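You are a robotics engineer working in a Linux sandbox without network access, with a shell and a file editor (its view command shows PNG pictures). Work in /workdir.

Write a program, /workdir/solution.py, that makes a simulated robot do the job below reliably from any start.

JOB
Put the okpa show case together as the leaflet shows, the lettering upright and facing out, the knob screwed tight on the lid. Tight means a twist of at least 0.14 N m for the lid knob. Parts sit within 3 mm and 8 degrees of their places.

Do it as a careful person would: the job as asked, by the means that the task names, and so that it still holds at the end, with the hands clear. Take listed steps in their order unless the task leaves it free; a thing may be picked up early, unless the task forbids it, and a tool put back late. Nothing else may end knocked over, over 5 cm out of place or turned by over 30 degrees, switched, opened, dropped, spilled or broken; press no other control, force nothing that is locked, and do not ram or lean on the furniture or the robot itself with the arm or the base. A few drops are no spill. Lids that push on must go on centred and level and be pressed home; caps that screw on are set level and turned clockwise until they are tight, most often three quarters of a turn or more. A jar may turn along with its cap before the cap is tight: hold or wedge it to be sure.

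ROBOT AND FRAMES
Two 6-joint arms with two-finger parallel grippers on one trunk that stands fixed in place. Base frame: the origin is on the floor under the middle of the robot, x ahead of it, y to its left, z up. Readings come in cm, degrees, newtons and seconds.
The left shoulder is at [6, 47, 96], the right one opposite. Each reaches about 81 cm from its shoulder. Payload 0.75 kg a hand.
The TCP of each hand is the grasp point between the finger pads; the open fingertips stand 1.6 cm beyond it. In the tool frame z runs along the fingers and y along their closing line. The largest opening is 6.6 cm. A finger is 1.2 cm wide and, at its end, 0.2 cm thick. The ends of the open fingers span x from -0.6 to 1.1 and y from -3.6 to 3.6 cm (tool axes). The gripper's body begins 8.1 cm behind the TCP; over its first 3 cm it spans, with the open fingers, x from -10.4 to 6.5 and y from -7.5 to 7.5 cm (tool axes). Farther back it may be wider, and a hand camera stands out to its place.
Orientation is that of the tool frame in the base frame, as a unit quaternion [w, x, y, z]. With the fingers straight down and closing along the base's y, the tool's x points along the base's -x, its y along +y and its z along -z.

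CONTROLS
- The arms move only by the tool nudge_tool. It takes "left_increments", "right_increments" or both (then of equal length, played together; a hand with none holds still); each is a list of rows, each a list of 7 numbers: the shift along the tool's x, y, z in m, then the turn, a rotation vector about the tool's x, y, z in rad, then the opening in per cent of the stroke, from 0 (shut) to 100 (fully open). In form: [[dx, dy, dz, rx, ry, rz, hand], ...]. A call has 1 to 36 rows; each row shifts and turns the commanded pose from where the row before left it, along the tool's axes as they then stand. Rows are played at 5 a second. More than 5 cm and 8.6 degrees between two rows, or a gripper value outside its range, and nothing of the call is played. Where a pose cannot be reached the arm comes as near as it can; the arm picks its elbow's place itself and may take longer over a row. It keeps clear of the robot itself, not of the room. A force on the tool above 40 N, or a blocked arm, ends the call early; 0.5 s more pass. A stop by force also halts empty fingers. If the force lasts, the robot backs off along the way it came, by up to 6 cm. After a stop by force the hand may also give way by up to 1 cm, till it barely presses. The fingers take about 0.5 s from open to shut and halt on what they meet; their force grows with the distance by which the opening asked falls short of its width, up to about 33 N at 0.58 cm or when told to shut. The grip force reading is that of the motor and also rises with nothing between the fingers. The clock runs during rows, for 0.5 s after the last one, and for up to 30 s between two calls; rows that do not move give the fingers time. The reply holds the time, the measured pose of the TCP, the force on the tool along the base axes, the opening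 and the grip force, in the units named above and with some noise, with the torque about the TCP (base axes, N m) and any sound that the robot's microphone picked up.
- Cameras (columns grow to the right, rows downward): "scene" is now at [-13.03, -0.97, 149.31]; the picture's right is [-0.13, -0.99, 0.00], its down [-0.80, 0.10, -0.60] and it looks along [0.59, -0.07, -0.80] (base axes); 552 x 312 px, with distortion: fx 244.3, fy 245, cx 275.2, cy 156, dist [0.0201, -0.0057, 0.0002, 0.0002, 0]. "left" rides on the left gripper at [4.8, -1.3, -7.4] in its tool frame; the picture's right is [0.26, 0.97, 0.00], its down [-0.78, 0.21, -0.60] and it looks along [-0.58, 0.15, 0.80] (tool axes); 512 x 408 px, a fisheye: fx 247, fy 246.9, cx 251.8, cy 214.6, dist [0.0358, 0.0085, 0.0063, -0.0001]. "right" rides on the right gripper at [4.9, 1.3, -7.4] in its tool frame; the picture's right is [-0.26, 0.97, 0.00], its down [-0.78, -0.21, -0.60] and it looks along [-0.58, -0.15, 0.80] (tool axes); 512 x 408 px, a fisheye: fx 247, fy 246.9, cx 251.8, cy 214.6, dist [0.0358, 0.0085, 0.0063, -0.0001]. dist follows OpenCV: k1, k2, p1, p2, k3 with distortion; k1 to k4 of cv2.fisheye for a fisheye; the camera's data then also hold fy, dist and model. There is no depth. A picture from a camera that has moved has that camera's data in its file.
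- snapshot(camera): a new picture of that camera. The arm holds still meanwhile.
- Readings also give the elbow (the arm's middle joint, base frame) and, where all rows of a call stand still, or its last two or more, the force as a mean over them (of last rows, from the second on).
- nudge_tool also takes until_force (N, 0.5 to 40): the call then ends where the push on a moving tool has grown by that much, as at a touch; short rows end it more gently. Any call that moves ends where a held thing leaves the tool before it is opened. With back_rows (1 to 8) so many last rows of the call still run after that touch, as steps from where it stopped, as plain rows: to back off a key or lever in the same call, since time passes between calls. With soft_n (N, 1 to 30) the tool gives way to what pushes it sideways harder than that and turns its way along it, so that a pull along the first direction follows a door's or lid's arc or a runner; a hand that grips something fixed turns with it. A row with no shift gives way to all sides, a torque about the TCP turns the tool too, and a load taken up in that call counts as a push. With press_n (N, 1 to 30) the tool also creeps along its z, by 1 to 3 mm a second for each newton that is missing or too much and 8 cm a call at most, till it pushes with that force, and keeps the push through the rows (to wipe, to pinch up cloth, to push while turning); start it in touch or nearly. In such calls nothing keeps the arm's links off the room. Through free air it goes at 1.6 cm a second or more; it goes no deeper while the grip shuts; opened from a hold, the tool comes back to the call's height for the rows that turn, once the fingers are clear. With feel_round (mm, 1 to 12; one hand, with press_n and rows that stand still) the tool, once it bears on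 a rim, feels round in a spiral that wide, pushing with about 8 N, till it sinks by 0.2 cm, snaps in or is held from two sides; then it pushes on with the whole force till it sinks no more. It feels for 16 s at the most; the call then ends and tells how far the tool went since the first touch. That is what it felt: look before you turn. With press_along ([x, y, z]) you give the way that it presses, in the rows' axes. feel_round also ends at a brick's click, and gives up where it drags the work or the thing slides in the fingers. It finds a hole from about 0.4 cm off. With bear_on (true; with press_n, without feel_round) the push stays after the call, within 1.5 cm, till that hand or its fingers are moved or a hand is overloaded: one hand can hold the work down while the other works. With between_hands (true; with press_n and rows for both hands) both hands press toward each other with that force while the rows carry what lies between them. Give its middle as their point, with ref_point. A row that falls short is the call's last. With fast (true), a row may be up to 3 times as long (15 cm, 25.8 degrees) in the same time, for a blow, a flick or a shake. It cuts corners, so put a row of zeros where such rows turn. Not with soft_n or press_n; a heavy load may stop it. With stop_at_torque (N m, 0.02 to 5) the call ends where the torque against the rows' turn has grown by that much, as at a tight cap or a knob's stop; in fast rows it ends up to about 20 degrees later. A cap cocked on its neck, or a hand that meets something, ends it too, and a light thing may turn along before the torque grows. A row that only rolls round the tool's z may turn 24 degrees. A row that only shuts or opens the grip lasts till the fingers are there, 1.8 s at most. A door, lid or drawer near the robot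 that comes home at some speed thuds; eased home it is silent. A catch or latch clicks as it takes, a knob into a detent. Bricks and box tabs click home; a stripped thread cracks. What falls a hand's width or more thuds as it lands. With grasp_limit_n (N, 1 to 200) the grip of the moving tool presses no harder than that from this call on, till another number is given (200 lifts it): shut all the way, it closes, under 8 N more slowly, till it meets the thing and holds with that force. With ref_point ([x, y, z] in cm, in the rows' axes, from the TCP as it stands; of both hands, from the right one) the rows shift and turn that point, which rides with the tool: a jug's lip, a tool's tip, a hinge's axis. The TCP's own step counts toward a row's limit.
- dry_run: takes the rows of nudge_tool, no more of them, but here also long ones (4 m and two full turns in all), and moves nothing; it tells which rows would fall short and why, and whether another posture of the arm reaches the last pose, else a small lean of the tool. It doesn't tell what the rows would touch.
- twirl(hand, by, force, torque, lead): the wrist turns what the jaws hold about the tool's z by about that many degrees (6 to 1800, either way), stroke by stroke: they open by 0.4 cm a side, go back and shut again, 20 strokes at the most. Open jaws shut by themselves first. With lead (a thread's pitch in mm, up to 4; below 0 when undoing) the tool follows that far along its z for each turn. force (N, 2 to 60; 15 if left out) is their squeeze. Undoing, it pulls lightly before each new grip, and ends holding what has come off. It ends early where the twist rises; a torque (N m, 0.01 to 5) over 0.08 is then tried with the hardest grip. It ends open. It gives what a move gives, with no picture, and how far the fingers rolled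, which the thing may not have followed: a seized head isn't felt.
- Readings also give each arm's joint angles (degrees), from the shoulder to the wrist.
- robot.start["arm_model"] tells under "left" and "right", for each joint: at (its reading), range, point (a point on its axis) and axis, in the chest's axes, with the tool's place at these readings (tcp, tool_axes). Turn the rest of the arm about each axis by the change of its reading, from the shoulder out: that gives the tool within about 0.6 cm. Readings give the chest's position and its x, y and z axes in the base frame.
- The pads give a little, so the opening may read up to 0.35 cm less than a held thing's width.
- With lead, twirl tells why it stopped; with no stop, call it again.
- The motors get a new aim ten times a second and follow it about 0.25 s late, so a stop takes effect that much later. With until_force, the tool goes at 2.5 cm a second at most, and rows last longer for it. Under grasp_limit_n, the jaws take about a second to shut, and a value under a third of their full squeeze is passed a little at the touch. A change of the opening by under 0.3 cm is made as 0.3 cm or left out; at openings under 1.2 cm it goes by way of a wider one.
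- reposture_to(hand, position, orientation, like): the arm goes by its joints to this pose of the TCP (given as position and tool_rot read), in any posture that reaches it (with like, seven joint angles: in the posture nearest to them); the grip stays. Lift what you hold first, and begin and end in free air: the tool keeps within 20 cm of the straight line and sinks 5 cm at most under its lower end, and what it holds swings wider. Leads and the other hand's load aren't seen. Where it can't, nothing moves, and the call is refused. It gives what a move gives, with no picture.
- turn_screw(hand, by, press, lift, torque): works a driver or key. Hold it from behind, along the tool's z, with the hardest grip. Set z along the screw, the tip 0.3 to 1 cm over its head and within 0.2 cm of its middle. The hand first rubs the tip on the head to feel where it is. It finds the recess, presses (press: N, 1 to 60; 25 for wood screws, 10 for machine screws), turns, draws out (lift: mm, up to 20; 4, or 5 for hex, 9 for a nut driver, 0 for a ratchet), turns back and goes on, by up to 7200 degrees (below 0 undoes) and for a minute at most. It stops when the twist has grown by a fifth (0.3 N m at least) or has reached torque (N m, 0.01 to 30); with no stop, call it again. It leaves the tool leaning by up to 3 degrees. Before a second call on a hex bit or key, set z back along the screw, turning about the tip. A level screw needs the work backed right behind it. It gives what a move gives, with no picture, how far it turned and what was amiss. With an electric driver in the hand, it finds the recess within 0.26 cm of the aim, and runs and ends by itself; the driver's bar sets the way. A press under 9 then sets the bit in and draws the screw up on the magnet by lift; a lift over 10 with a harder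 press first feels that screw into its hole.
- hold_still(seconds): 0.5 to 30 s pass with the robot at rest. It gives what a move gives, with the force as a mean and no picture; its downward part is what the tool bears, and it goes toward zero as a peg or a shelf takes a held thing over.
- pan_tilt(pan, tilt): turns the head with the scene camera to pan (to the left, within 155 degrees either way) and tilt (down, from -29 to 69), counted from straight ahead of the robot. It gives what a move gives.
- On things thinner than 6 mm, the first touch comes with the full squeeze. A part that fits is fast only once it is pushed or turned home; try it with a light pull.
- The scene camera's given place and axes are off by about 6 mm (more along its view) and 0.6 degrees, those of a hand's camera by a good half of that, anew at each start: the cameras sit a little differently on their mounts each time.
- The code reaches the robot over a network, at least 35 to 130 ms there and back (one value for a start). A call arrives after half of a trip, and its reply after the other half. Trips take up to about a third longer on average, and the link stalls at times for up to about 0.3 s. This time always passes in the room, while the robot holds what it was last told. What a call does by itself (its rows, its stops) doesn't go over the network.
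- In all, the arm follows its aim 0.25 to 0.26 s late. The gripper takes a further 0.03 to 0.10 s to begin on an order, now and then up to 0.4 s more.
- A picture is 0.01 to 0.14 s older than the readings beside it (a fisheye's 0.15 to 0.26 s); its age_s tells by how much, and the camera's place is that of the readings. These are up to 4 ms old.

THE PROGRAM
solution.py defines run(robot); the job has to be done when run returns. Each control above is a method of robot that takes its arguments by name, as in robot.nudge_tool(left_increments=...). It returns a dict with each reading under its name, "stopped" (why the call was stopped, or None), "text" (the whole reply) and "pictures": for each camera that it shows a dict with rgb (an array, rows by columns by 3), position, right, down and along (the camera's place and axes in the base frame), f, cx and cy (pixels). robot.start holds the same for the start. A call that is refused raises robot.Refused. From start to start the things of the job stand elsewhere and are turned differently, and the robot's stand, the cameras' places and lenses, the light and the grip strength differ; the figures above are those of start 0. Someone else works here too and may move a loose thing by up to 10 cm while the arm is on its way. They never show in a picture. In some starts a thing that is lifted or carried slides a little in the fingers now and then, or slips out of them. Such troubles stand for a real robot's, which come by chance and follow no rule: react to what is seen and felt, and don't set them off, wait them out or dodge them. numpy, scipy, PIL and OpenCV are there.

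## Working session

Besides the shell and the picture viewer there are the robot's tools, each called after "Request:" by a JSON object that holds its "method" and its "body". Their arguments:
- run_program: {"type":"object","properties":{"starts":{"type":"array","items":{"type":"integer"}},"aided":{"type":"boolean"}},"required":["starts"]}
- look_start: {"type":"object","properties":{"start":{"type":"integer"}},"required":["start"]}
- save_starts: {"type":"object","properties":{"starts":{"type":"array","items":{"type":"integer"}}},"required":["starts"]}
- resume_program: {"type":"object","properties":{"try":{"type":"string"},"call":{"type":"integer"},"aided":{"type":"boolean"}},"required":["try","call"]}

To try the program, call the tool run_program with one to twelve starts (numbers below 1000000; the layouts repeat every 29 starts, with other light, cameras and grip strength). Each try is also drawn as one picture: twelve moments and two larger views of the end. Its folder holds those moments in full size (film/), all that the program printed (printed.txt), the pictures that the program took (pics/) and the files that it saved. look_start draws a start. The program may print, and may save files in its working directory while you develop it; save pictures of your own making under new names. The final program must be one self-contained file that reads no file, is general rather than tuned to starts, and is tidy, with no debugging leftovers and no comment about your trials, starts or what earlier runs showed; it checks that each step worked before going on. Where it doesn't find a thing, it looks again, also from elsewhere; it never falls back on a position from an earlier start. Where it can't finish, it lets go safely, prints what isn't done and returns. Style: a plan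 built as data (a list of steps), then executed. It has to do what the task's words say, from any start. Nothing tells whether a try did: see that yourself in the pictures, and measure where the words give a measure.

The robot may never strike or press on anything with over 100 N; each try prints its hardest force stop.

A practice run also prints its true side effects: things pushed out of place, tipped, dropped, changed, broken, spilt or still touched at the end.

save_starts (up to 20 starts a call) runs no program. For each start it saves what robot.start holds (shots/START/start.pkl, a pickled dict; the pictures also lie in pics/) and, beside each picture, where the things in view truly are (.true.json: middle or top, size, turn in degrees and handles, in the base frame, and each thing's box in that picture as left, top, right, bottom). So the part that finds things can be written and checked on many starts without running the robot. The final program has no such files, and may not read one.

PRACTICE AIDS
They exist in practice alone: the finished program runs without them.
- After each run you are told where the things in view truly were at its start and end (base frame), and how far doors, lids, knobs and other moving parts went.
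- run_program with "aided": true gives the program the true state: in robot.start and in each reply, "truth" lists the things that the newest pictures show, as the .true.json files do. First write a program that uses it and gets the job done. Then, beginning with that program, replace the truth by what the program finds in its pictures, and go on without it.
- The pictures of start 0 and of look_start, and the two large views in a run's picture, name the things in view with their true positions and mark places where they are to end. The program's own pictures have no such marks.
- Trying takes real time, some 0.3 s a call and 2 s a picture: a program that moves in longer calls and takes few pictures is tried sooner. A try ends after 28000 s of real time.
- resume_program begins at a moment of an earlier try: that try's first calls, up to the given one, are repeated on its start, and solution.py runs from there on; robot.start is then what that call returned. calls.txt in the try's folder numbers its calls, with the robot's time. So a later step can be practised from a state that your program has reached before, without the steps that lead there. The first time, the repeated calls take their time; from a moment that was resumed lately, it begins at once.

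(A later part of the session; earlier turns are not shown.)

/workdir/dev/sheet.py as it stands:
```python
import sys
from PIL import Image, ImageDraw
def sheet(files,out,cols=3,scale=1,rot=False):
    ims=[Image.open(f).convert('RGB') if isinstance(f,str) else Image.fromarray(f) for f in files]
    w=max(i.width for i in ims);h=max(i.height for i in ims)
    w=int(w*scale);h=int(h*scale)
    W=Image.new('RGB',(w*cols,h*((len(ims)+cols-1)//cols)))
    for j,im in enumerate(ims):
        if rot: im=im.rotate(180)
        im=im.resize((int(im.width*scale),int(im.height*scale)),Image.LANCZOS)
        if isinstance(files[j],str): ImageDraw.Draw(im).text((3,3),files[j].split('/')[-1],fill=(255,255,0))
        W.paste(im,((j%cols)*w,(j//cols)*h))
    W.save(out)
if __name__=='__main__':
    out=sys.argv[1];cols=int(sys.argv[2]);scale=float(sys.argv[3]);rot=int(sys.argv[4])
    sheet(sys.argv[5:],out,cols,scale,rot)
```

View /workdir/pics/a.png

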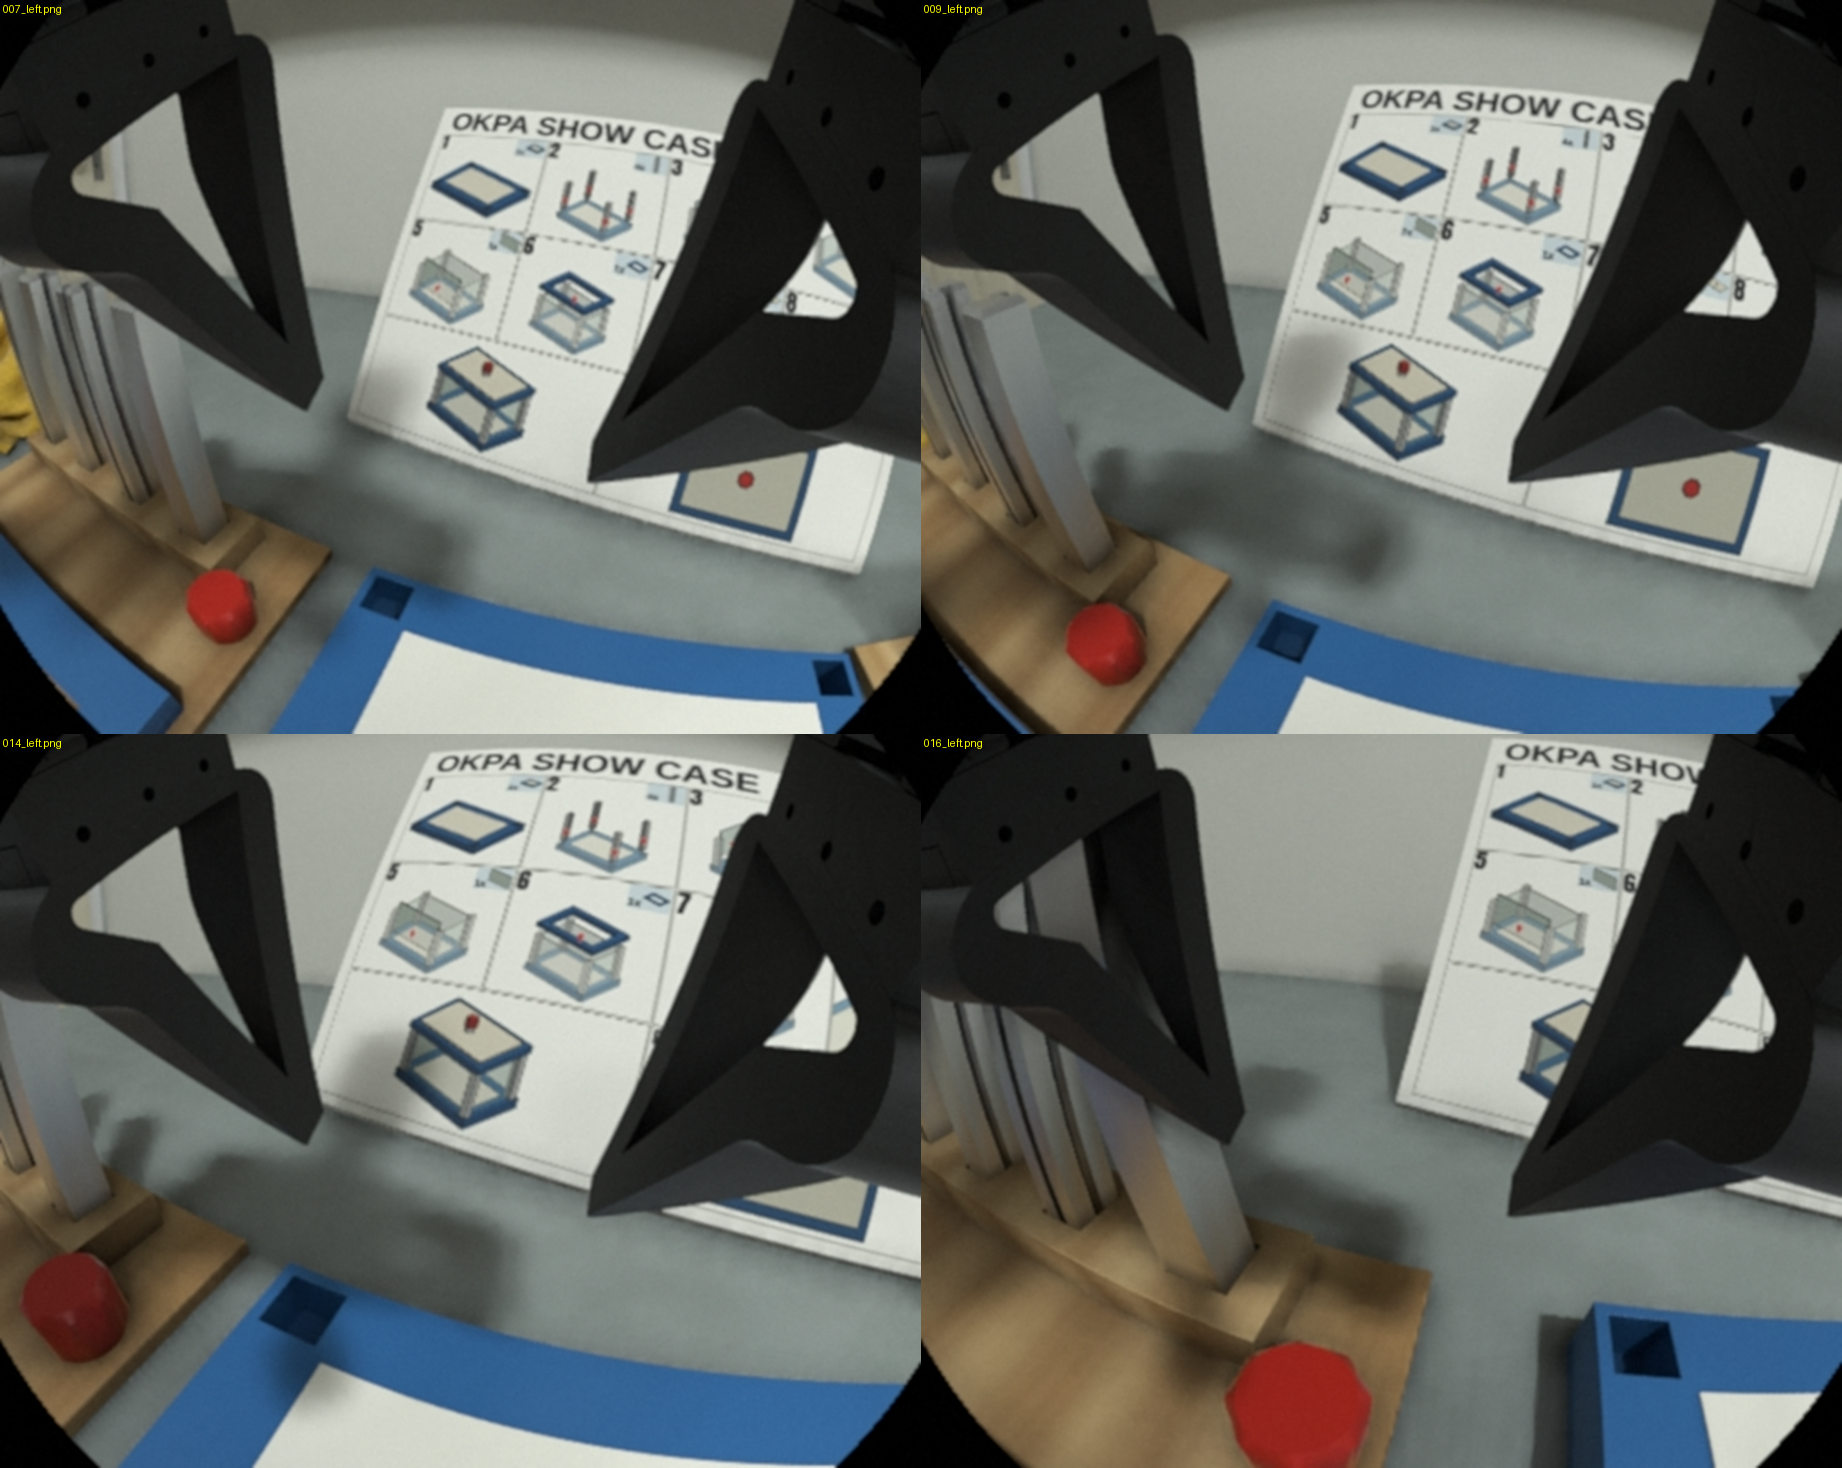

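View /workdir/pics/b.png

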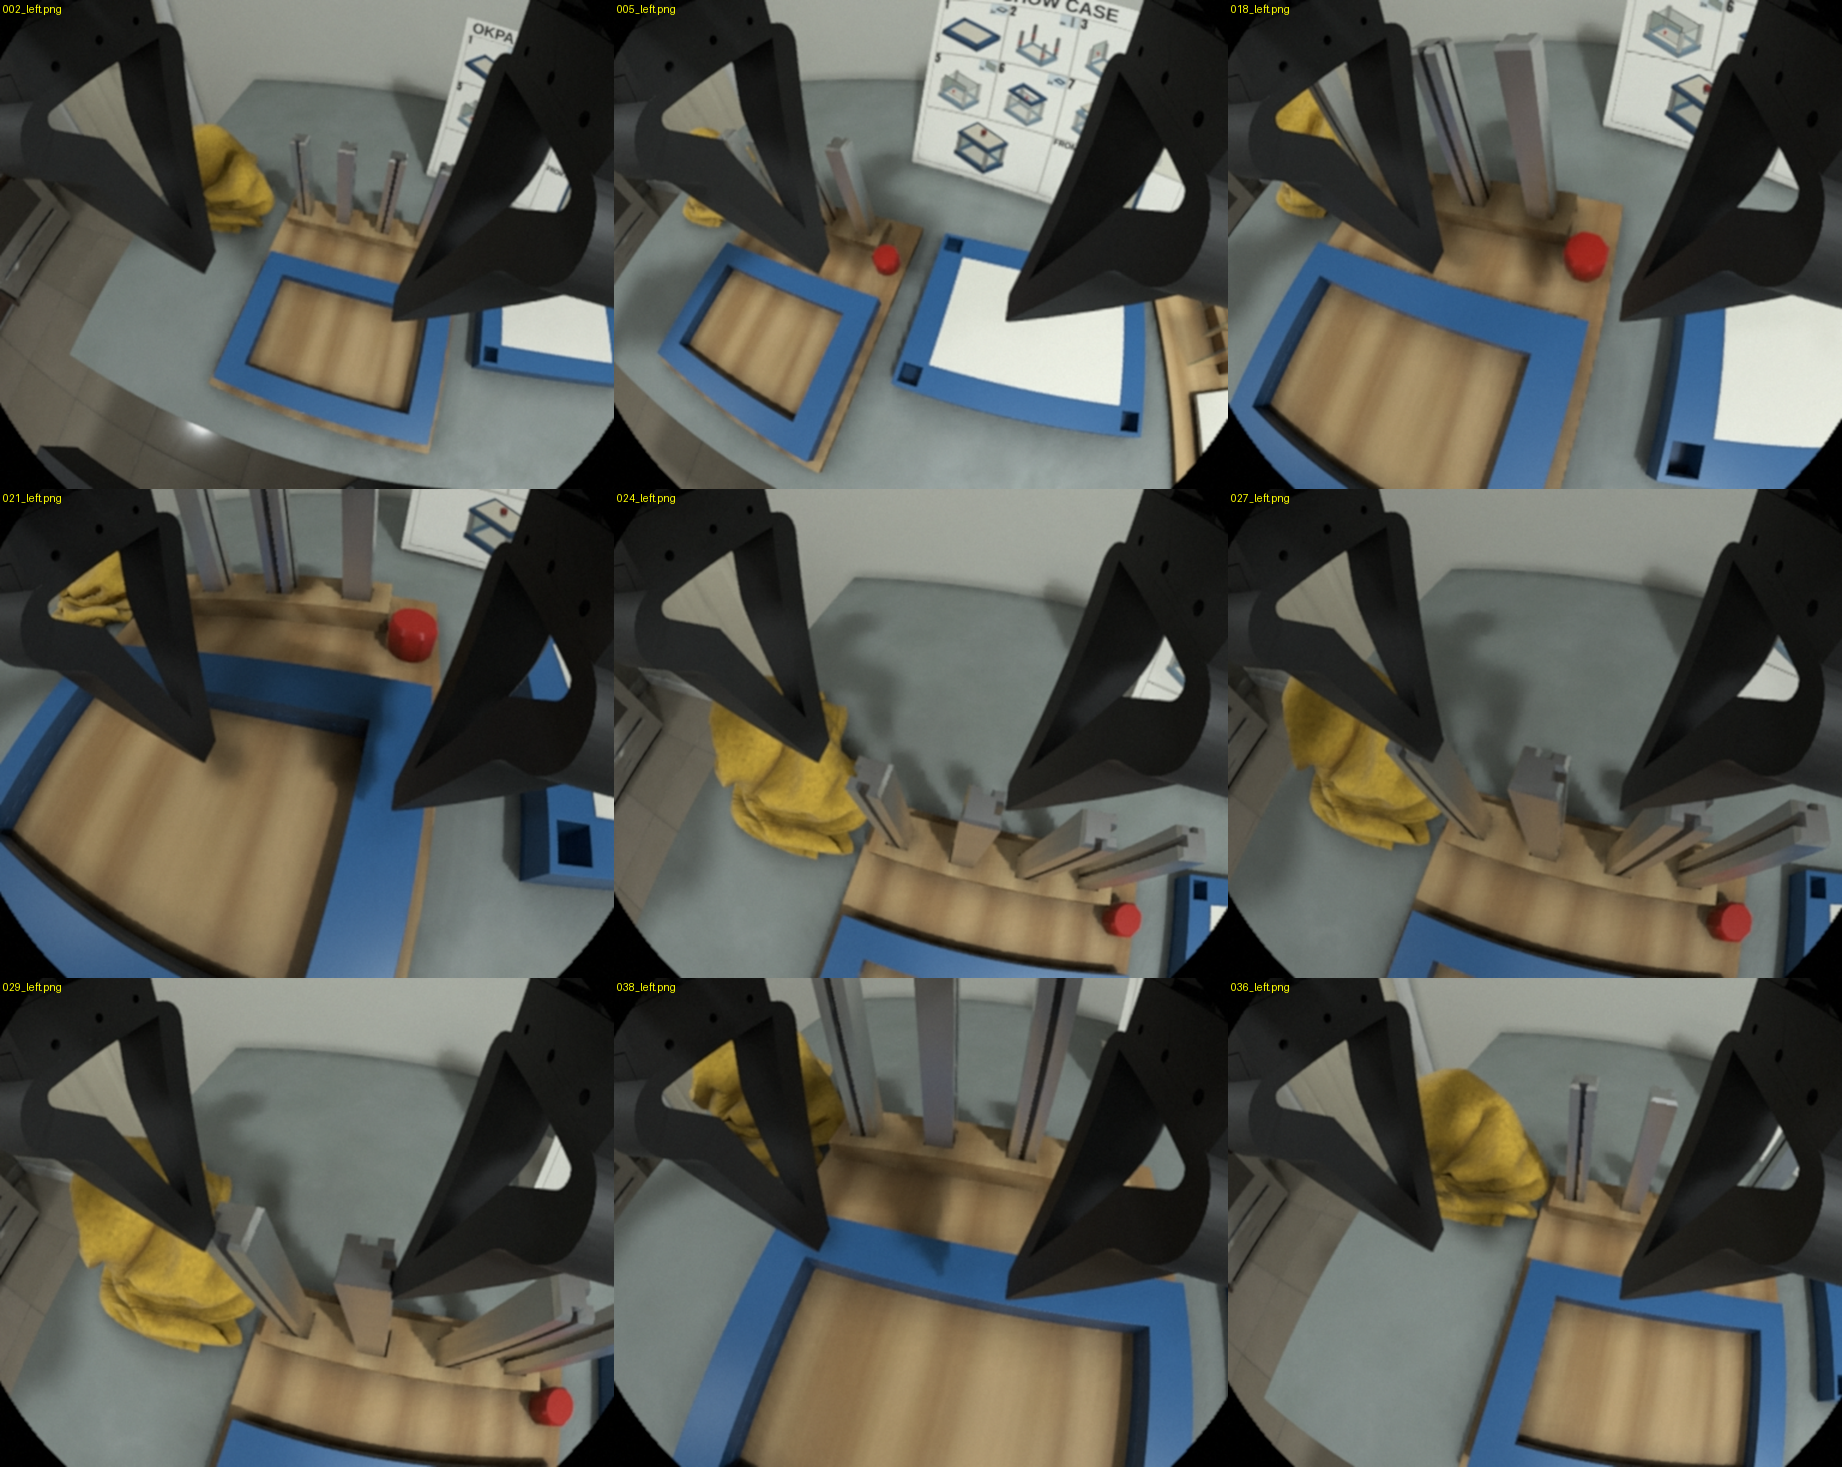

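View /workdir/pics/c.png

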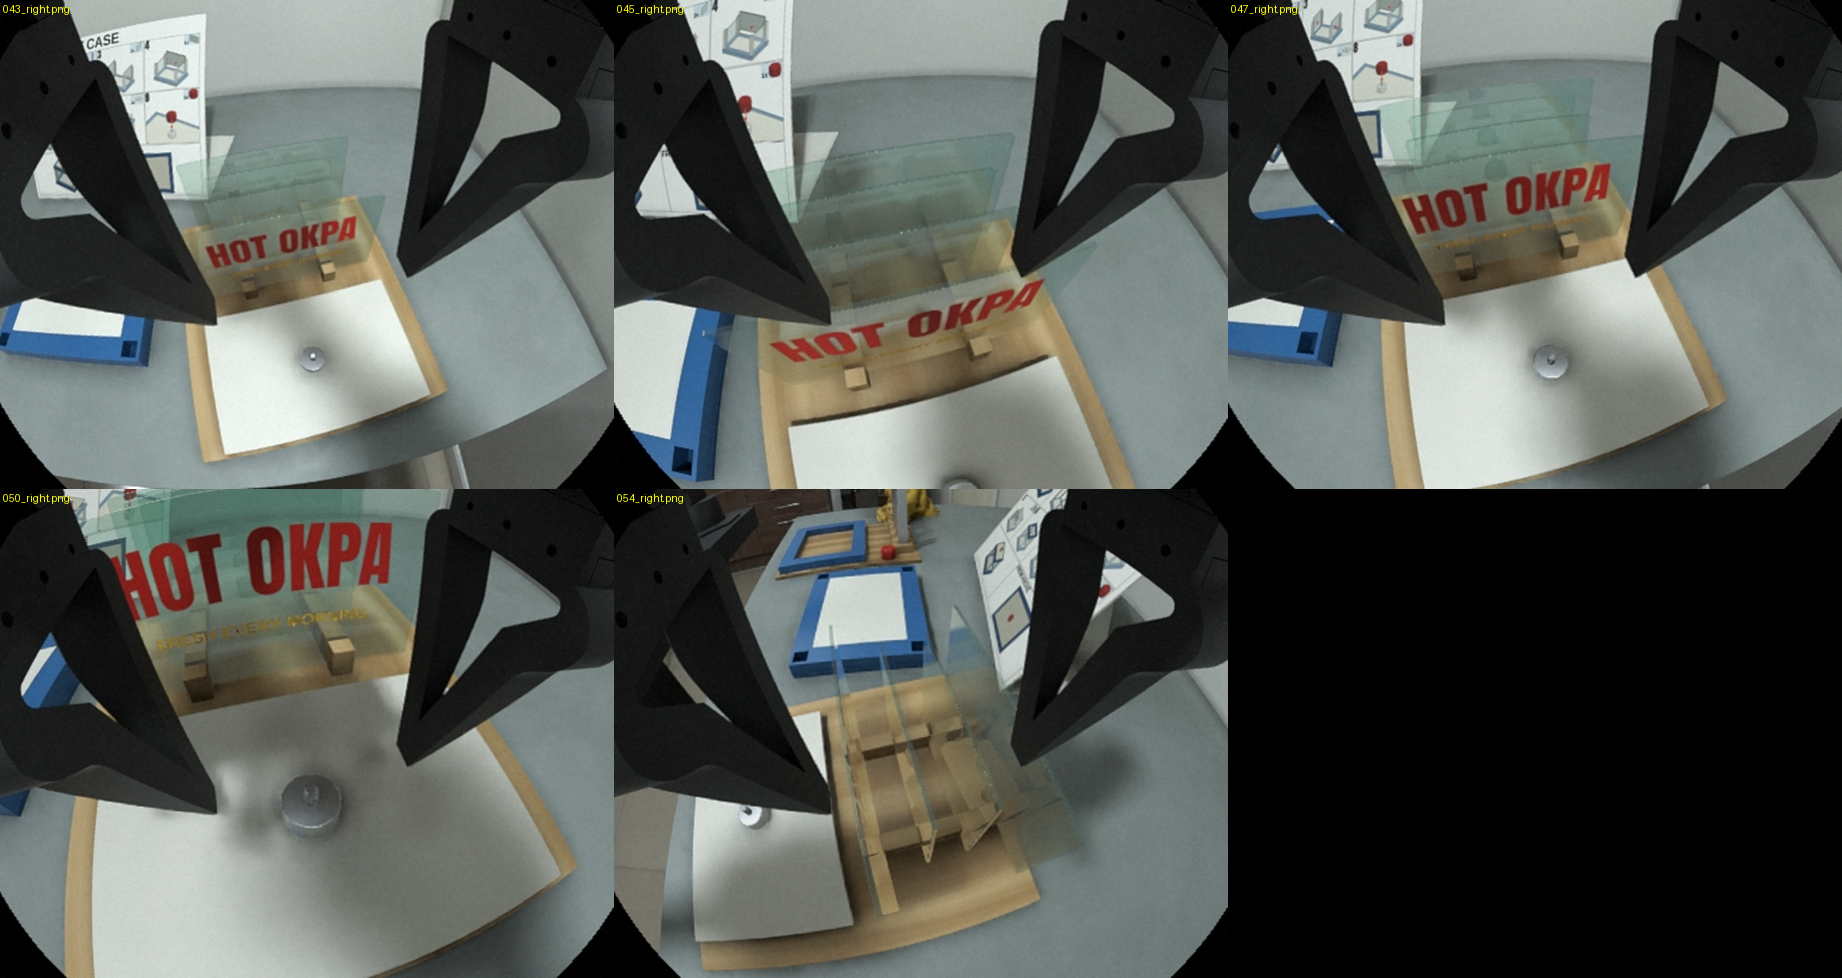

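```bash
cd /workdir; cat > dev/v0.py <<'EOF'
import numpy as np, cv2, pickle, json
from scipy.spatial.transform import Rotation as Rot
from scipy.optimize import least_squares
from scipy.ndimage import map_coordinates
def T(R=np.eye(3),p=(0,0,0)):
    M=np.eye(4);M[:3,:3]=R;M[:3,3]=p;return M
def Rz(d): return Rot.from_euler('z',d,degrees=True).as_matrix()
def inv(M): return T(M[:3,:3].T,-M[:3,:3].T@M[:3,3])
def app(M,P): return np.asarray(P,float)@M[:3,:3].T+M[:3,3]
def dT(x): return T(Rot.from_rotvec(x[3:]).as_matrix(),x[:3])
class Cam:
    def __init__(s,p):
        s.rgb=p['rgb'];s.f=np.array([p['f'],p['fy']]);s.c=np.array([p['cx'],p['cy']]);s.k=np.array(p['dist']);s.fish=p['model']=='fisheye'
        U,_,V=np.linalg.svd(np.array([p['right'],p['down'],p['along']]).T)
        s.T=T(U@V,p['position'])
    def pc(s,Q):
        if s.fish:
            r=np.hypot(Q[...,0],Q[...,1])+1e-9;t=np.arctan2(r,Q[...,2]);k=s.k;t2=t*t
            return Q[...,:2]*(t*(1+t2*(k[0]+t2*(k[1]+t2*(k[2]+t2*k[3]))))/r)[...,None]*s.f+s.c
        x=Q[...,:2]/Q[...,2:];r2=(x*x).sum(-1,keepdims=True);k=s.k
        return x*(1+k[0]*r2+k[1]*r2*r2)*s.f+s.c
    def proj(s,P,M=None): return s.pc(app(inv(s.T if M is None else M),P))
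    def ray(s,uv):
        x=(np.asarray(uv,float)-s.c)/s.f;d=np.linalg.norm(x,axis=-1,keepdims=True)+1e-9;t=d.copy();k=s.k
        for _ in range(12):
            t2=t*t;t=d/(1+t2*(k[0]+t2*(k[1]+t2*(k[2]+t2*k[3]))))
        return np.concatenate([x/d*np.sin(t),np.cos(t)],-1)
def samp(img,uv):
    return cv2.remap(img.astype(np.float32),uv[...,0].astype(np.float32),uv[...,1].astype(np.float32),cv2.INTER_CUBIC)
def rect(a,b,z,c=(0,0)):
    P=np.array([[a,b,z],[-a,b,z],[-a,-b,z],[a,-b,z]],float)+[c[0],c[1],0]
    return [(P[i],P[(i+1)%4]) for i in range(4)]
def pts(segs,step=.4,trim=.2):
    P=[];D=[];I=[]
    for i,(a,b) in enumerate(segs):
        L=np.linalg.norm(b-a);n=max(2,int(L/step));t=np.linspace(trim/L,1-trim/L,n)[:,None]
        P.append(a+t*(b-a));D.append(np.tile((b-a)/L,(n,1)));I+= [i]*n
    return np.vstack(P),np.vstack(D),np.array(I)
def draw(cam,segs,M=None,scale=2,col=(255,255,0),img=None):
    if img is None: img=cv2.resize(cam.rgb,None,fx=scale,fy=scale,interpolation=cv2.INTER_CUBIC)
    P,_,_=pts(segs,.25,0)
    for u in (cam.proj(P,M)+.5)*scale-.5:
        if 0<=u[0]<img.shape[1]-1 and 0<=u[1]<img.shape[0]-1: img[int(u[1]+.5),int(u[0]+.5)]=col
    return img
def save(f,img): cv2.imwrite(f,np.clip(img,0,255).astype(np.uint8)[...,::-1])
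def warp(cam,M,O,xr,yr,z,res):
    X,Y=np.meshgrid(np.arange(xr[0],xr[1],res),np.arange(yr[1],yr[0],-res))
    return samp(cam.rgb,cam.proj(app(O,np.stack([X,Y,X*0+z],-1)),M))
EOF
cat > dev/a1.py <<'EOF'
import sys; sys.path.insert(0,'dev')
from v0 import *
log=pickle.load(open('runs/004_start0/log.pkl','rb'))
O=T(Rz(-93),[51.9,1.2,74])
segs=[(app(O,a),app(O,b)) for a,b in rect(13,9.5,2.7)+rect(13,9.5,0)]
F=T(Rz(-93),[42.8,32.4,74.9])
segs+=[(app(F,a),app(F,b)) for a,b in rect(13,9.5,1.8)]
Ld=T(Rz(-83),[40.4,-31.3,74.9])
segs+=[(app(Ld,a),app(Ld,b)) for a,b in rect(11.2,7.7,1.0)]
from sheet import sheet
ims=[]
for i in [0,1,2,7,18,22]:
    e=log[i];c=Cam(e['o']['pictures'][e['cam']]);ims.append(draw(c,segs,scale=1))
sheet(ims,'pics/a.png',3,1.2,True)
print(log[1]['o']['taken'], log[1]['o']['text'])
EOF
python3 dev/a1.py
```

```text
 taken
```

View /workdir/pics/a.png

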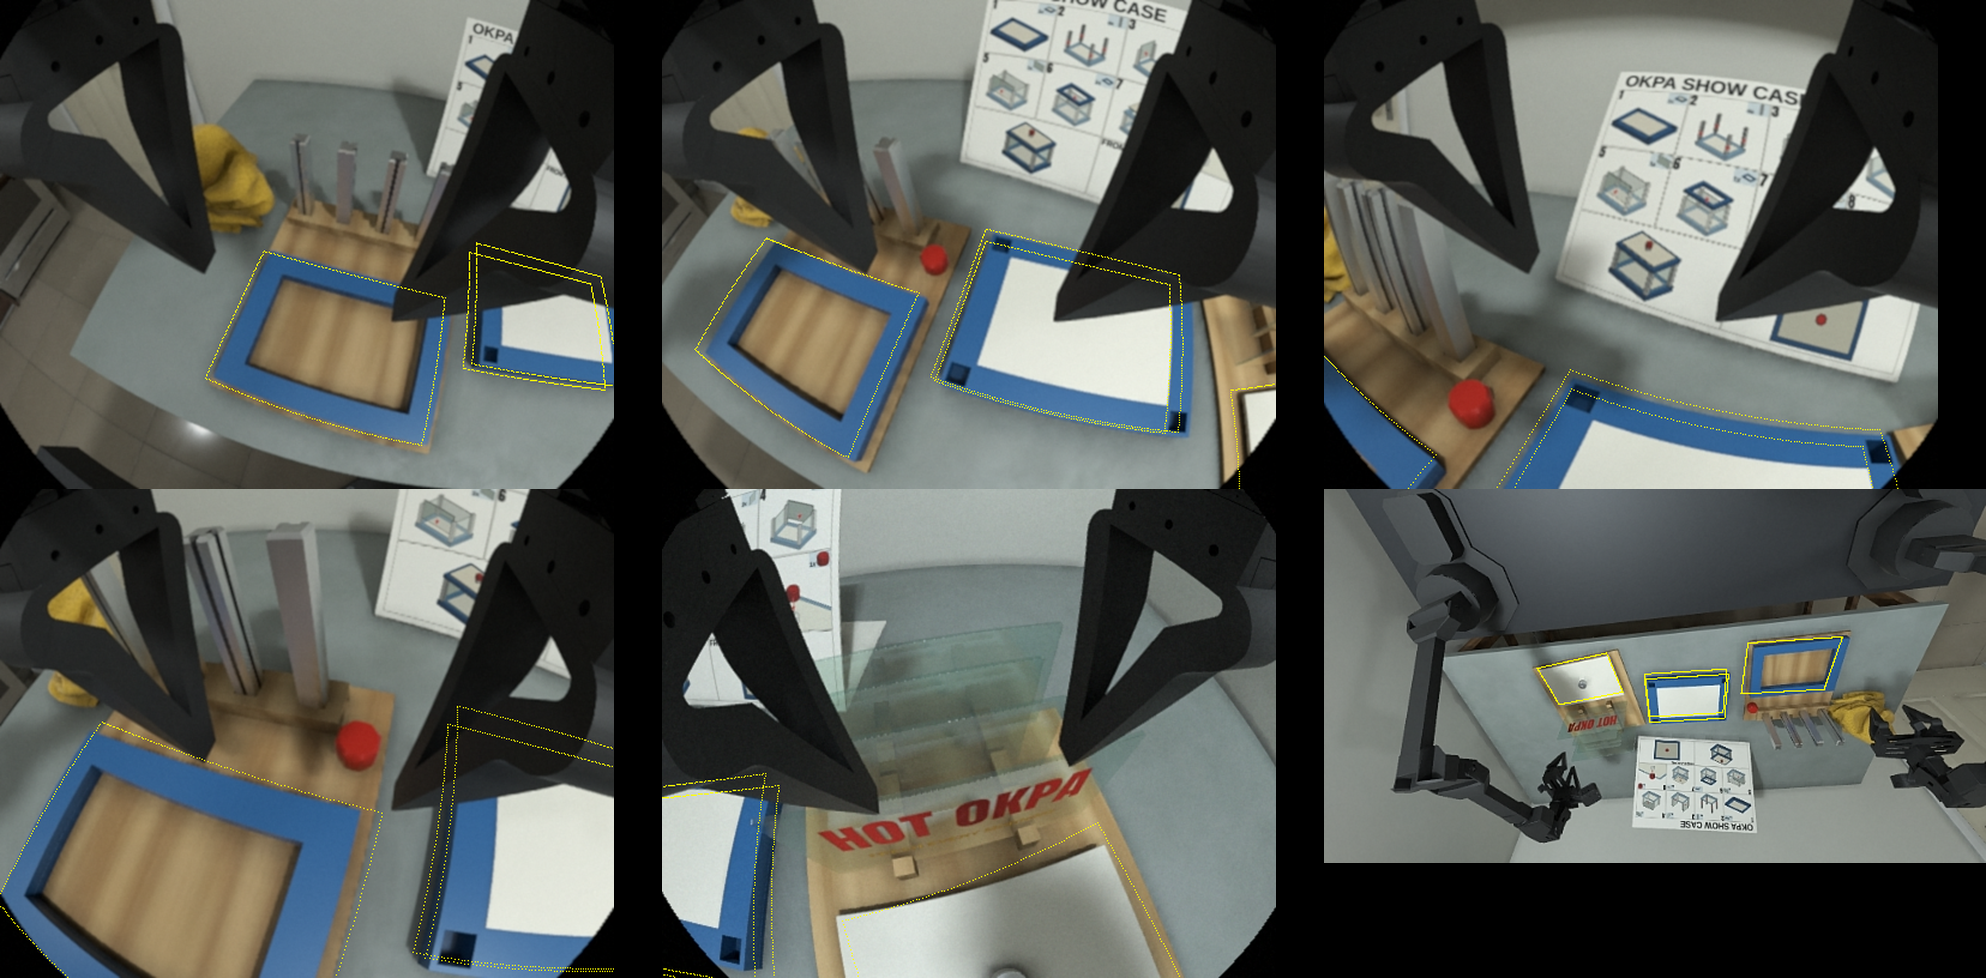

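```bash
cd /workdir; cat > dev/x_base.py <<'EOF'
import numpy as np, pickle, time
from scipy.spatial.transform import Rotation as Rot
def q2R(q): return Rot.from_quat([q[1],q[2],q[3],q[0]]).as_matrix()
def Rz(d): return Rot.from_euler('z',d,degrees=True).as_matrix()
def Ry(d): return Rot.from_euler('y',d,degrees=True).as_matrix()
def Rx(d): return Rot.from_euler('x',d,degrees=True).as_matrix()
DOWN=np.diag([-1.,1,-1])
def ori(az,tilt,roll=0): return Rz(az)@Ry(-tilt)@DOWN@Rz(roll)
LOG=[]
class Arm:
    def __init__(s,robot,h):
        s.r=robot;s.h=h;s.read(robot.start);s.cp=s.p.copy();s.cR=s.R.copy();s.g=100
        s.sh=np.array([6,47 if h=='left' else -47,96.])
    def read(s,o):
        s.o=o;s.p=np.array(o[s.h+'_position']);s.R=q2R(o[s.h+'_tool_rot'])
    def rows(s,p,R,step=3.,ang=7.):
        p=np.array(p,float)
        rv=Rot.from_matrix(s.cR.T@R).as_rotvec()
        n=int(max(1,np.ceil(np.linalg.norm(p-s.cp)/step),np.ceil(np.degrees(np.linalg.norm(rv))/ang)))
        d=(p-s.cp)/n;dR=Rot.from_rotvec(rv/n).as_matrix();out=[];Rc=s.cR.copy()
        for i in range(n):
            out.append([*map(float,Rc.T@d/100),*map(float,rv/n),float(s.g)]);Rc=Rc@dR
        s.cp=p;s.cR=R.copy();return out
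    def play(s,rows,quiet=False,**k):
        for i in range(0,len(rows),36):
            o=s.r.nudge_tool(**{s.h+'_increments':rows[i:i+36]},**k);s.read(o)
        LOG.append(dict(tag='move',hand=s.h,cp=s.cp.copy(),cR=s.cR.copy(),o=o))
        if not quiet: print(s.h[0],'cmd',np.round(s.cp,2),'d',np.round(s.p-s.cp,2),'rot',np.round(np.degrees(Rot.from_matrix(s.R@s.cR.T).as_rotvec()),1),o['stopped'],'t',o['t'],'F',o[s.h+'_contact_force'],'g',o[s.h+'_opening'],o[s.h+'_gripper_force'],o.get('sound',''))
        if o['stopped']: print(o['text'][:300]); s.cp=s.p.copy();s.cR=s.R.copy()
        return o
    def go(s,p,R=None,g=None,step=3.,**k):
        if R is None:R=s.cR
        d=np.linalg.norm(np.array(p)-20*R[:,2]-s.sh)
        assert d<60,(p,d)
        if g is not None:s.g=g
        return s.play(s.rows(p,R,step),**k)
    def grip(s,g,**k):
        s.g=g;return s.play([[0,0,0,0,0,0,g]]*2,**k)
def snap(robot,cam,tag):
    o=robot.snapshot(camera=cam)
    LOG.append(dict(tag=tag,cam=cam,o=o))
    return o
def run(robot):
    try: main(robot)
    finally: pickle.dump(LOG,open('log.pkl','wb'))
EOF
cat > dev/x2.py <<'EOF'
def main(robot):
    L=Arm(robot,'left');R=Arm(robot,'right')
    L.go([38,33,105],DOWN)
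    L.go([45,12,92],ori(0,0))
    print('steps')
    for ax in range(3):
        for sg in (1,-1):
            for i in range(5):
                d=np.zeros(3);d[ax]=.2*sg;L.go(L.cp+d)
    print('shake')
    for k in range(5):
        c=np.array([45,12,92.])+np.array([.1,.1,0])*k
        L.go(c+np.random.RandomState(k).uniform(-2,2,3))
        rows=[]
        for i in range(16):
            a=1.0*(1-i/16)
            rows+=L.rows(c+a*(-1)**i*np.array([.7,.7,.7]),Rot.from_rotvec(np.radians([1,1,1])*a*(-1)**i).as_matrix()@DOWN,5,8)
        rows+=L.rows(c,DOWN)
        L.play(rows)
    o=robot.hold_still(seconds=3);L.read(o);print(L.p-L.cp)
    L.go([43,12,79.5],ori(0,0)); snap(robot,'left','socket')
    L.go([41,12,85],ori(-30,0)); snap(robot,'left','socket')
    L.go([46,10,85],ori(-45,0)); snap(robot,'left','socket')
    L.go([46,6,92],ori(-45,0)); snap(robot,'left','socket')
    L.go([38,12,85],ori(-45,20)); 
    L.go([38,12,79],ori(-45,40)); snap(robot,'left','side')
    L.go([40,15,100],ori(0,0))
    L.go([60,30,95],ori(0,15));snap(robot,'left','post')
    L.go([60.5,30,93],ori(0,0));snap(robot,'left','post')
    L.go([60.5,30,93],ori(0,0,90));snap(robot,'left','post')
    L.go([60.5,30,93],ori(0,0,0))
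    L.go([43,43.7,90],ori(0,0,-3)); snap(robot,'left','frame')
    L.go([43.4,43.7,77.2],ori(-3,0,0)); snap(robot,'left','frame')
    L.grip(0); snap(robot,'left','frame')
    L.go([43.4,43.7,98],step=1.5); snap(robot,'left','frame');snap(robot,'scene','frame')
    L.go([36,15,105],ori(-3,0,0),step=2)
    L.go([36,15,105],Rx(-70)@ori(-3,0,0),step=2); snap(robot,'scene','frame')
    R.go([30,-30,105],ori(90,0))
    R.go([33,-8,105],ori(90,55)); snap(robot,'right','under')
    R.go([33,0,108],ori(90,55)); snap(robot,'right','under')
    R.go([40,2,110],ori(90,55)); snap(robot,'right','under')
    R.go([30,-30,105],ori(90,0))
    R.go([40,-36,82],ori(90,20)); snap(robot,'right','lid')
    R.go([40,-43,79],ori(90,50)); snap(robot,'right','lid')
    R.go([40,-36,90],ori(0,0))
    R.go([40.4,-31.3,77.8],ori(7,0)); snap(robot,'right','lid')
    R.grip(0);snap(robot,'right','lid')
    R.go([36,-31.3,95]); snap(robot,'right','lid')
    R.go([36,-20,100],ori(90,100)); snap(robot,'scene','lid')
    R.go([30,-20,100],ori(90,100)); snap(robot,'scene','lid');snap(robot,'left','lid')
EOF
cat dev/x_base.py dev/x2.py > solution.py
```

```text
(no output)
```

Request:
{"method": "run_program", "body": {"starts": [0], "aided": true}}

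```text
start 0: the program ran to its end; ended at 128 s after 98 calls; force stops 0; side effects: case lid is still touched; picture: runs/005_start0/film.png
truly, at the start (base frame, cm): show case plinth middle [51.9, 1.2, 75.3], turned -93.0 degrees; corner post middle [61.4, 41.8, 82.6], turned 87.0 degrees; corner post middle [61.1, 35.9, 82.6], turned -93.0 degrees; corner post middle [60.7, 29.9, 82.6], turned 177.0 degrees; corner post middle [60.3, 23.9, 82.6], turned -3.0 degrees; top frame middle [42.8, 32.4, 75.8], turned -93.0 degrees; lettered pane middle [51.7, -29.9, 81.2], turned -83.0 degrees; short pane middle [55.4, -29.5, 81.2], turned -83.0 degrees; short pane middle [59.1, -29.0, 81.2], turned -83.0 degrees; long plain pane middle [62.7, -28.6, 81.2], turned -83.0 degrees; show case lid middle [40.4, -31.3, 76.8], turned -83.0 degrees; lid knob middle [56.7, 19.9, 76.1], turned -6.0 degrees; yellow t-shirt middle [65.0, 59.4, 77.5], its own corners (two of the hem, then the upper outer ends) [[64.5, 51.3, 74.2], [62.7, 58.9, 74.1], [74.8, 61.0, 74.1], [57.7, 53.3, 74.3]], the middle of its top edge [70.3, 68.6, 74.2], 17% lying open
truly, at the end (base frame, cm): show case plinth middle [51.9, 1.2, 75.3], turned -93.0 degrees; corner post middle [61.4, 41.8, 82.6], turned 87.0 degrees; corner post middle [61.1, 35.9, 82.6], turned -93.0 degrees; corner post middle [60.7, 29.9, 82.6], turned 177.0 degrees; corner post middle [60.3, 23.9, 82.6], turned -3.0 degrees; top frame middle [42.8, 32.4, 75.8], turned -93.0 degrees; lettered pane middle [51.7, -29.9, 81.2], turned -83.0 degrees; short pane middle [55.4, -29.5, 81.2], turned -83.0 degrees; short pane middle [59.1, -29.0, 81.2], turned -83.0 degrees; long plain pane middle [62.7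, -28.6, 81.2], turned -83.0 degrees; show case lid middle [29.4, -18.7, 98.6], turned 2.0 degrees; lid knob middle [56.7, 19.9, 76.1], turned -6.0 degrees; pane board middle [48.2, -30.3, 75.5], turned -83.0 degrees; post board middle [48.3, 32.1, 75.3], turned -93.0 degrees
  0.65] rot [5.3 4.8 0.1] None t 73.2 F [-7.1, 1.9, -2.1] g 6.61 0.0 
l cmd [60.5 30.  93. ] d [ 0.44 -1.06  1.31] rot [ 5.2 -2.2 -0.6] None t 74.6 F [-5.0, 1.5, -0.8] g 6.61 0.1 
l cmd [60.5 30.  93. ] d [ 0.56 -1.08  1.64] rot [ 4.9 -2.6 -0. ] None t 78.0 F [-2.5, 1.0, 0.1] g 6.61 0.0 
l cmd [60.5 30.  93. ] d [ 0.4  -0.99  0.82] rot [ 5.5 -1.4 -1.3] None t 81.4 F [0.0, -0.1, 0.0] g 6.61 0.1 
l cmd [43.  43.7 90. ] d [ 1.07 -0.92  1.63] rot [ 4.6 -2.3 -0.6] None t 83.8 F [3.3, -1.3, -1.3] g 6.61 0.1 
l cmd [43.4 43.7 77.2] d [1.78 0.15 2.7 ] rot [ 4.4 -3.2 -0.2] None t 85.5 F [1.3, -0.6, 1.7] g 6.61 0.0 
l cmd [43.4 43.7 77.2] d [1.78 0.17 2.6 ] rot [ 4.4 -3.1 -0.2] None t 87.1 F [-0.1, -0.5, 1.0] g 0.0 25.4 
l cmd [43.4 43.7 98. ] d [ 0.28 -1.    1.26] rot [ 4.8 -1.5  0. ] None t 90.6 F [0.2, 0.8, -0.9] g 0.0 25.7 
l cmd [ 36.  15. 105.] d [-0.1  -1.41 -0.98] rot [ 5.4 -2.9 -0.7] None t 94.7 F [-2.8, 3.4, -1.7] g 0.0 25.8 
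l cmd [ 36.  15. 105.] d [-0.06 -1.73 -0.57] rot [ 5.6 -3.5 -0.9] None t 97.6 F [0.5, -0.1, 1.7] g 0.0 25.6 
r cmd [ 30. -30. 105.] d [-0.06 -0.25 -0.69] rot [-1.5  0.4 -0.5] None t 101.0 F [-2.0, -1.6, -1.1] g 6.61 0.1 
r cmd [ 33.  -8. 105.] d [ 0.3  -0.25 -0.61] rot [-1.7 -0.6 -0.2] None t 103.2 F [0.4, 0.4, 1.6] g 6.61 0.1 
r cmd [ 33.   0. 108.] d [ 0.03 -0.16 -1.44] rot [-2.1  0.  -0.1] None t 104.7 F [-1.8, -3.4, -0.7] g 6.61 0.1 
r cmd [ 40.   2. 110.] d [-0.28 -0.07 -1.38] rot [-1.8  0.2  0.1] None t 106.1 F [-3.4, -2.9, -1.6] g 6.61 0.1 
r cmd [ 30. -30. 105.] d [ 0.17  0.29 -0.39] rot [-1.   0.3  0. ] None t 109.2 F [1.0, 2.0, 0.7] g 6.61 0.1 
r cmd [ 40. -36.  82.] d [-0.31 -0.55 -0.06] rot [-1.3  0.3  0.3] None t 111.7 F [-1.9, 0.0, 1.4] g 6.61 0.0 
r cmd [ 40. -43.  79.] d [-0.07 -0.35 -0.15] rot [-0.9  0.4 -0. ] None t 113.4 F [-2.0, 0.5, 0.5] g 6.61 0.1 
r cmd [ 40. -36.  90.] d [-0.2  -0.56 -0.38] rot [-0.7  0.1  0. ] None t 117.2 F [-2.3, -1.2, 0.1] g 6.61 0.1 
r cmd [ 40.4 -31.3  77.8] d [-0.1  -0.89  0.12] rot [-0.9 -0.1 -0.5] None t 118.8 F [-6.3, -6.2, 15.8] g 6.53 0.0 
r cmd [ 40.4 -31.3  77.8] d [ 0.09 -0.38  0.06] rot [-0.6 -0.4 -0.1] None t 120.3 F [-4.3, -1.1, 11.0] g 2.5 33.2 
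r cmd [ 36.  -31.3  95. ] d [-0.29 -0.63 -1.17] rot [-1.8  1.3 -0. ] None t 122.3 F [0.0, -0.9, -4.3] g 2.5 32.8 
r cmd [ 36. -20. 100.] d [-0.02 -0.26 -0.74] rot [-1.7  0.8 -0.2] None t 126.7 F [-2.6, -0.9, -1.0] g 2.5 32.5 
r cmd [ 30. -20. 100.] d [ 0.26 -0.11 -1.12] rot [-1.7  0.7  0.2] None t 127.8 F [1.8, 2.1, -4.5] g 2.5 32.8
```

```bash
cd /workdir; ls runs; cat runs/$(ls runs | tail -1)/printed.txt | cut -c1-150 | head -48
```

```text
002_start1
004_start0
005_start0
l cmd [ 38.  33. 105.] d [-0.18  0.24 -0.46] rot [ 1.   0.6 -0.3] None t 3.2 F [-3.2, 1.1, -1.3] g 6.61 0.0 
l cmd [45. 12. 92.] d [-0.19  0.45 -0.69] rot [ 1.7  0.5 -0.2] None t 5.6 F [-3.6, 3.8, -0.7] g 6.61 0.2 
steps
l cmd [45.2 12.  92. ] d [-0.25  0.33 -0.71] rot [ 1.6  0.5 -0.2] None t 6.4 F [-4.9, 2.7, 0.1] g 6.61 0.1 
l cmd [45.4 12.  92. ] d [-0.32  0.25 -0.69] rot [ 1.6  0.5 -0.2] None t 7.3 F [-4.3, 3.8, -0.4] g 6.61 0.0 
l cmd [45.6 12.  92. ] d [-0.3   0.23 -0.75] rot [1.6 0.5 0. ] None t 8.2 F [-4.1, 3.8, -0.8] g 6.61 0.0 
l cmd [45.8 12.  92. ] d [-0.38  0.25 -0.78] rot [1.6 0.5 0. ] None t 9.0 F [-4.3, 3.6, -0.8] g 6.61 0.1 
l cmd [46. 12. 92.] d [-0.33  0.24 -0.79] rot [1.6 0.5 0. ] None t 9.8 F [-3.9, 3.7, -1.1] g 6.61 0.2 
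l cmd [45.8 12.  92. ] d [-0.11  0.23 -0.79] rot [1.6 0.5 0. ] None t 10.7 F [-1.7, 1.4, 0.3] g 6.61 0.0 
l cmd [45.6 12.  92. ] d [ 0.08  0.25 -0.99] rot [1.6 0.5 0. ] None t 11.5 F [2.7, -2.7, 1.0] g 6.61 0.1 
l cmd [45.4 12.  92. ] d [ 0.19  0.34 -1.25] rot [1.8 0.6 0. ] None t 12.3 F [3.3, -2.3, 0.2] g 6.61 0.0 
l cmd [45.2 12.  92. ] d [ 0.26  0.46 -1.67] rot [1.9 0.8 0. ] None t 13.2 F [4.7, -3.2, 0.7] g 6.61 0.1 
l cmd [45. 12. 92.] d [ 0.32  0.56 -1.85] rot [2.2 1.  0.1] None t 14.0 F [5.4, -4.1, 0.6] g 6.61 0.1 
l cmd [45.  12.2 92. ] d [ 0.13  0.51 -1.81] rot [2.2 1.  0. ] None t 14.8 F [6.1, -4.0, 0.4] g 6.61 0.1 
l cmd [45.  12.4 92. ] d [ 0.06  0.4  -1.76] rot [2.2 1.  0. ] None t 15.7 F [4.4, -3.3, 0.7] g 6.61 0.1 
l cmd [45.  12.6 92. ] d [-0.04  0.27 -1.77] rot [2.1 0.9 0. ] None t 16.6 F [5.0, -4.2, -0.3] g 6.61 0.1 
l cmd [45.  12.8 92. ] d [-0.17  0.2  -1.79] rot [2.1 0.9 0. ] None t 17.4 F [4.4, -4.7, -0.3] g 6.61 0.0 
l cmd [45. 13. 92.] d [-0.16  0.13 -1.83] rot [2.1 1.  0. ] None t 18.2 F [4.7, -3.8, 0.1] g 6.61 0.1 
l cmd [45.  12.8 92. ] d [-0.21  0.43 -1.83] rot [2.3 1.1 0. ] None t 19.1 F [-1.1, -1.1, -1.0] g 6.61 0.1 
l cmd [45.  12.6 92. ] d [-0.15  0.56 -1.55] rot [2.2 1.  0. ] None t 19.9 F [-1.7, 2.2, -0.5] g 6.61 0.2 
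l cmd [45.  12.4 92. ] d [-0.09  0.74 -1.48] rot [2.1 0.9 0. ] None t 20.7 F [-2.5, 2.5, -1.9] g 6.61 0.0 
l cmd [45.  12.2 92. ] d [ 0.1   0.76 -1.07] rot [1.8 0.6 0. ] None t 21.5 F [-3.2, 2.0, -0.7] g 6.61 0.1 
l cmd [45. 12. 92.] d [ 0.02  0.74 -0.89] rot [1.7 0.5 0. ] None t 22.4 F [-4.9, 3.4, -0.2] g 6.61 0.1 
l cmd [45.  12.  92.2] d [ 0.06  0.73 -0.93] rot [1.7 0.5 0. ] None t 23.2 F [-3.4, 3.8, -0.7] g 6.61 0.0 
l cmd [45.  12.  92.4] d [ 0.06  0.74 -1.03] rot [1.7 0.5 0. ] None t 24.0 F [-3.5, 3.1, -1.5] g 6.61 0.1 
l cmd [45.  12.  92.6] d [ 0.08  0.7  -1.04] rot [1.7 0.5 0. ] None t 24.9 F [-4.5, 3.6, -1.0] g 6.61 0.1 
l cmd [45.  12.  92.8] d [ 0.1   0.65 -0.97] rot [1.7 0.5 0. ] None t 25.7 F [-2.6, 2.9, -0.3] g 6.61 0.1 
l cmd [45. 12. 93.] d [ 0.07  0.67 -1.16] rot [1.8 0.5 0. ] None t 26.6 F [-1.9, 1.3, 0.1] g 6.61 0.1 
l cmd [45.  12.  92.8] d [ 0.04  0.63 -0.96] rot [1.8 0.5 0. ] None t 27.4 F [-3.5, 2.2, 0.0] g 6.61 0.1 
l cmd [45.  12.  92.6] d [ 0.12  0.55 -0.77] rot [1.5 0.3 0. ] None t 28.2 F [-1.3, 1.2, -0.2] g 6.61 0.0 
l cmd [45.  12.  92.4] d [ 0.22  0.44 -0.58] rot [1.3 0.  0. ] None t 29.1 F [0.6, -0.5, 0.9] g 6.61 0.0 
l cmd [45.  12.  92.2] d [ 0.26  0.37 -0.45] rot [ 1.3 -0.2  0. ] None t 29.9 F [1.0, -0.3, 1.0] g 6.61 0.1 
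l cmd [45. 12. 92.] d [ 0.27  0.39 -0.39] rot [ 1.1 -0.2  0. ] None t 30.7 F [0.6, -0.9, 1.4] g 6.61 0.1 
shake
l cmd [45.2  12.86 92.41] d [-0.07  0.21 -1.52] rot [1.9 0.7 0.1] None t 31.6 F [2.1, -4.0, -0.2] g 6.61 0.1 
l cmd [45. 12. 92.] d [-0.05  0.51 -1.19] rot [ 1.8  0.3 -0.1] None t 35.6 F [-0.2, 0.9, -0.4] g 6.61 0.0 
l cmd [44.77 12.98 90.  ] d [-0.14  0.25 -1.7 ] rot [ 2.1  0.8 -0.1] None t 36.5 F [4.3, -4.7, 0.3] g 6.61 0.0 
l cmd [45.1 12.1 92. ] d [-0.07  0.49 -1.14] rot [ 1.8  0.2 -0.2] None t 40.5 F [0.1, 1.5, 0.1] g 6.61 0.0 
l cmd [44.94 10.3  92.2 ] d [-0.06  0.56 -0.92] rot [ 1.7  0.1 -0.3] None t 41.3 F [-4.4, 3.5, 0.2] g 6.61 0.0 
l cmd [45.2 12.2 92. ] d [-0.05  0.37 -1.9 ] rot [1.9 0.7 0. ] None t 45.3 F [4.0, -3.4, 0.2] g 6.61 0.0 
l cmd [45.5  13.13 91.16] d [-0.04  0.35 -1.8 ] rot [1.9 0.7 0.1] None t 46.2 F [4.3, -3.6, -0.1] g 6.61 0.1 
l cmd [45.3 12.3 92. ] d [-0.16  0.41 -1.52] rot [ 1.9  0.5 -0.2] None t 50.3 F [0.5, 0.1, -1.3] g 6.61 0.0 
l cmd [47.27 12.59 93.89] d [-0.23  0.36 -1.01] rot [1.6 0.1 0. ] None t 51.2 F [-5.2, 3.7, -0.7] g 6.61 0.0 
l cmd [45.4 12.4 92. ] d [ 0.03  0.27 -1.53] rot [ 1.7  0.2 -0.2] None t 55.2 F [3.8, -3.7, 0.1] g 6.61 0.0 
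[ 0.01  0.29 -1.53]
l cmd [43.  12.  79.5] d [ 0.39  0.53 -0.4 ] rot [ 0.8 -0.6 -0.1] None t 60.4 F [0.8, -0.3, 1.8] g 6.61 0.0 
l cmd [41. 12. 85.] d [ 0.11  0.62 -1.62] rot [2.1 0.2 0.5] None t 62.2 F [3.5, -2.6, -1.2] g 6.61 0.1 
l cmd [46. 10. 85.] d [-0.31  0.47 -0.88] rot [ 1.4 -0.1 -0. ] None t 63.5 F [-3.7, 3.8, 0.6] g 6.61 0.0 
```

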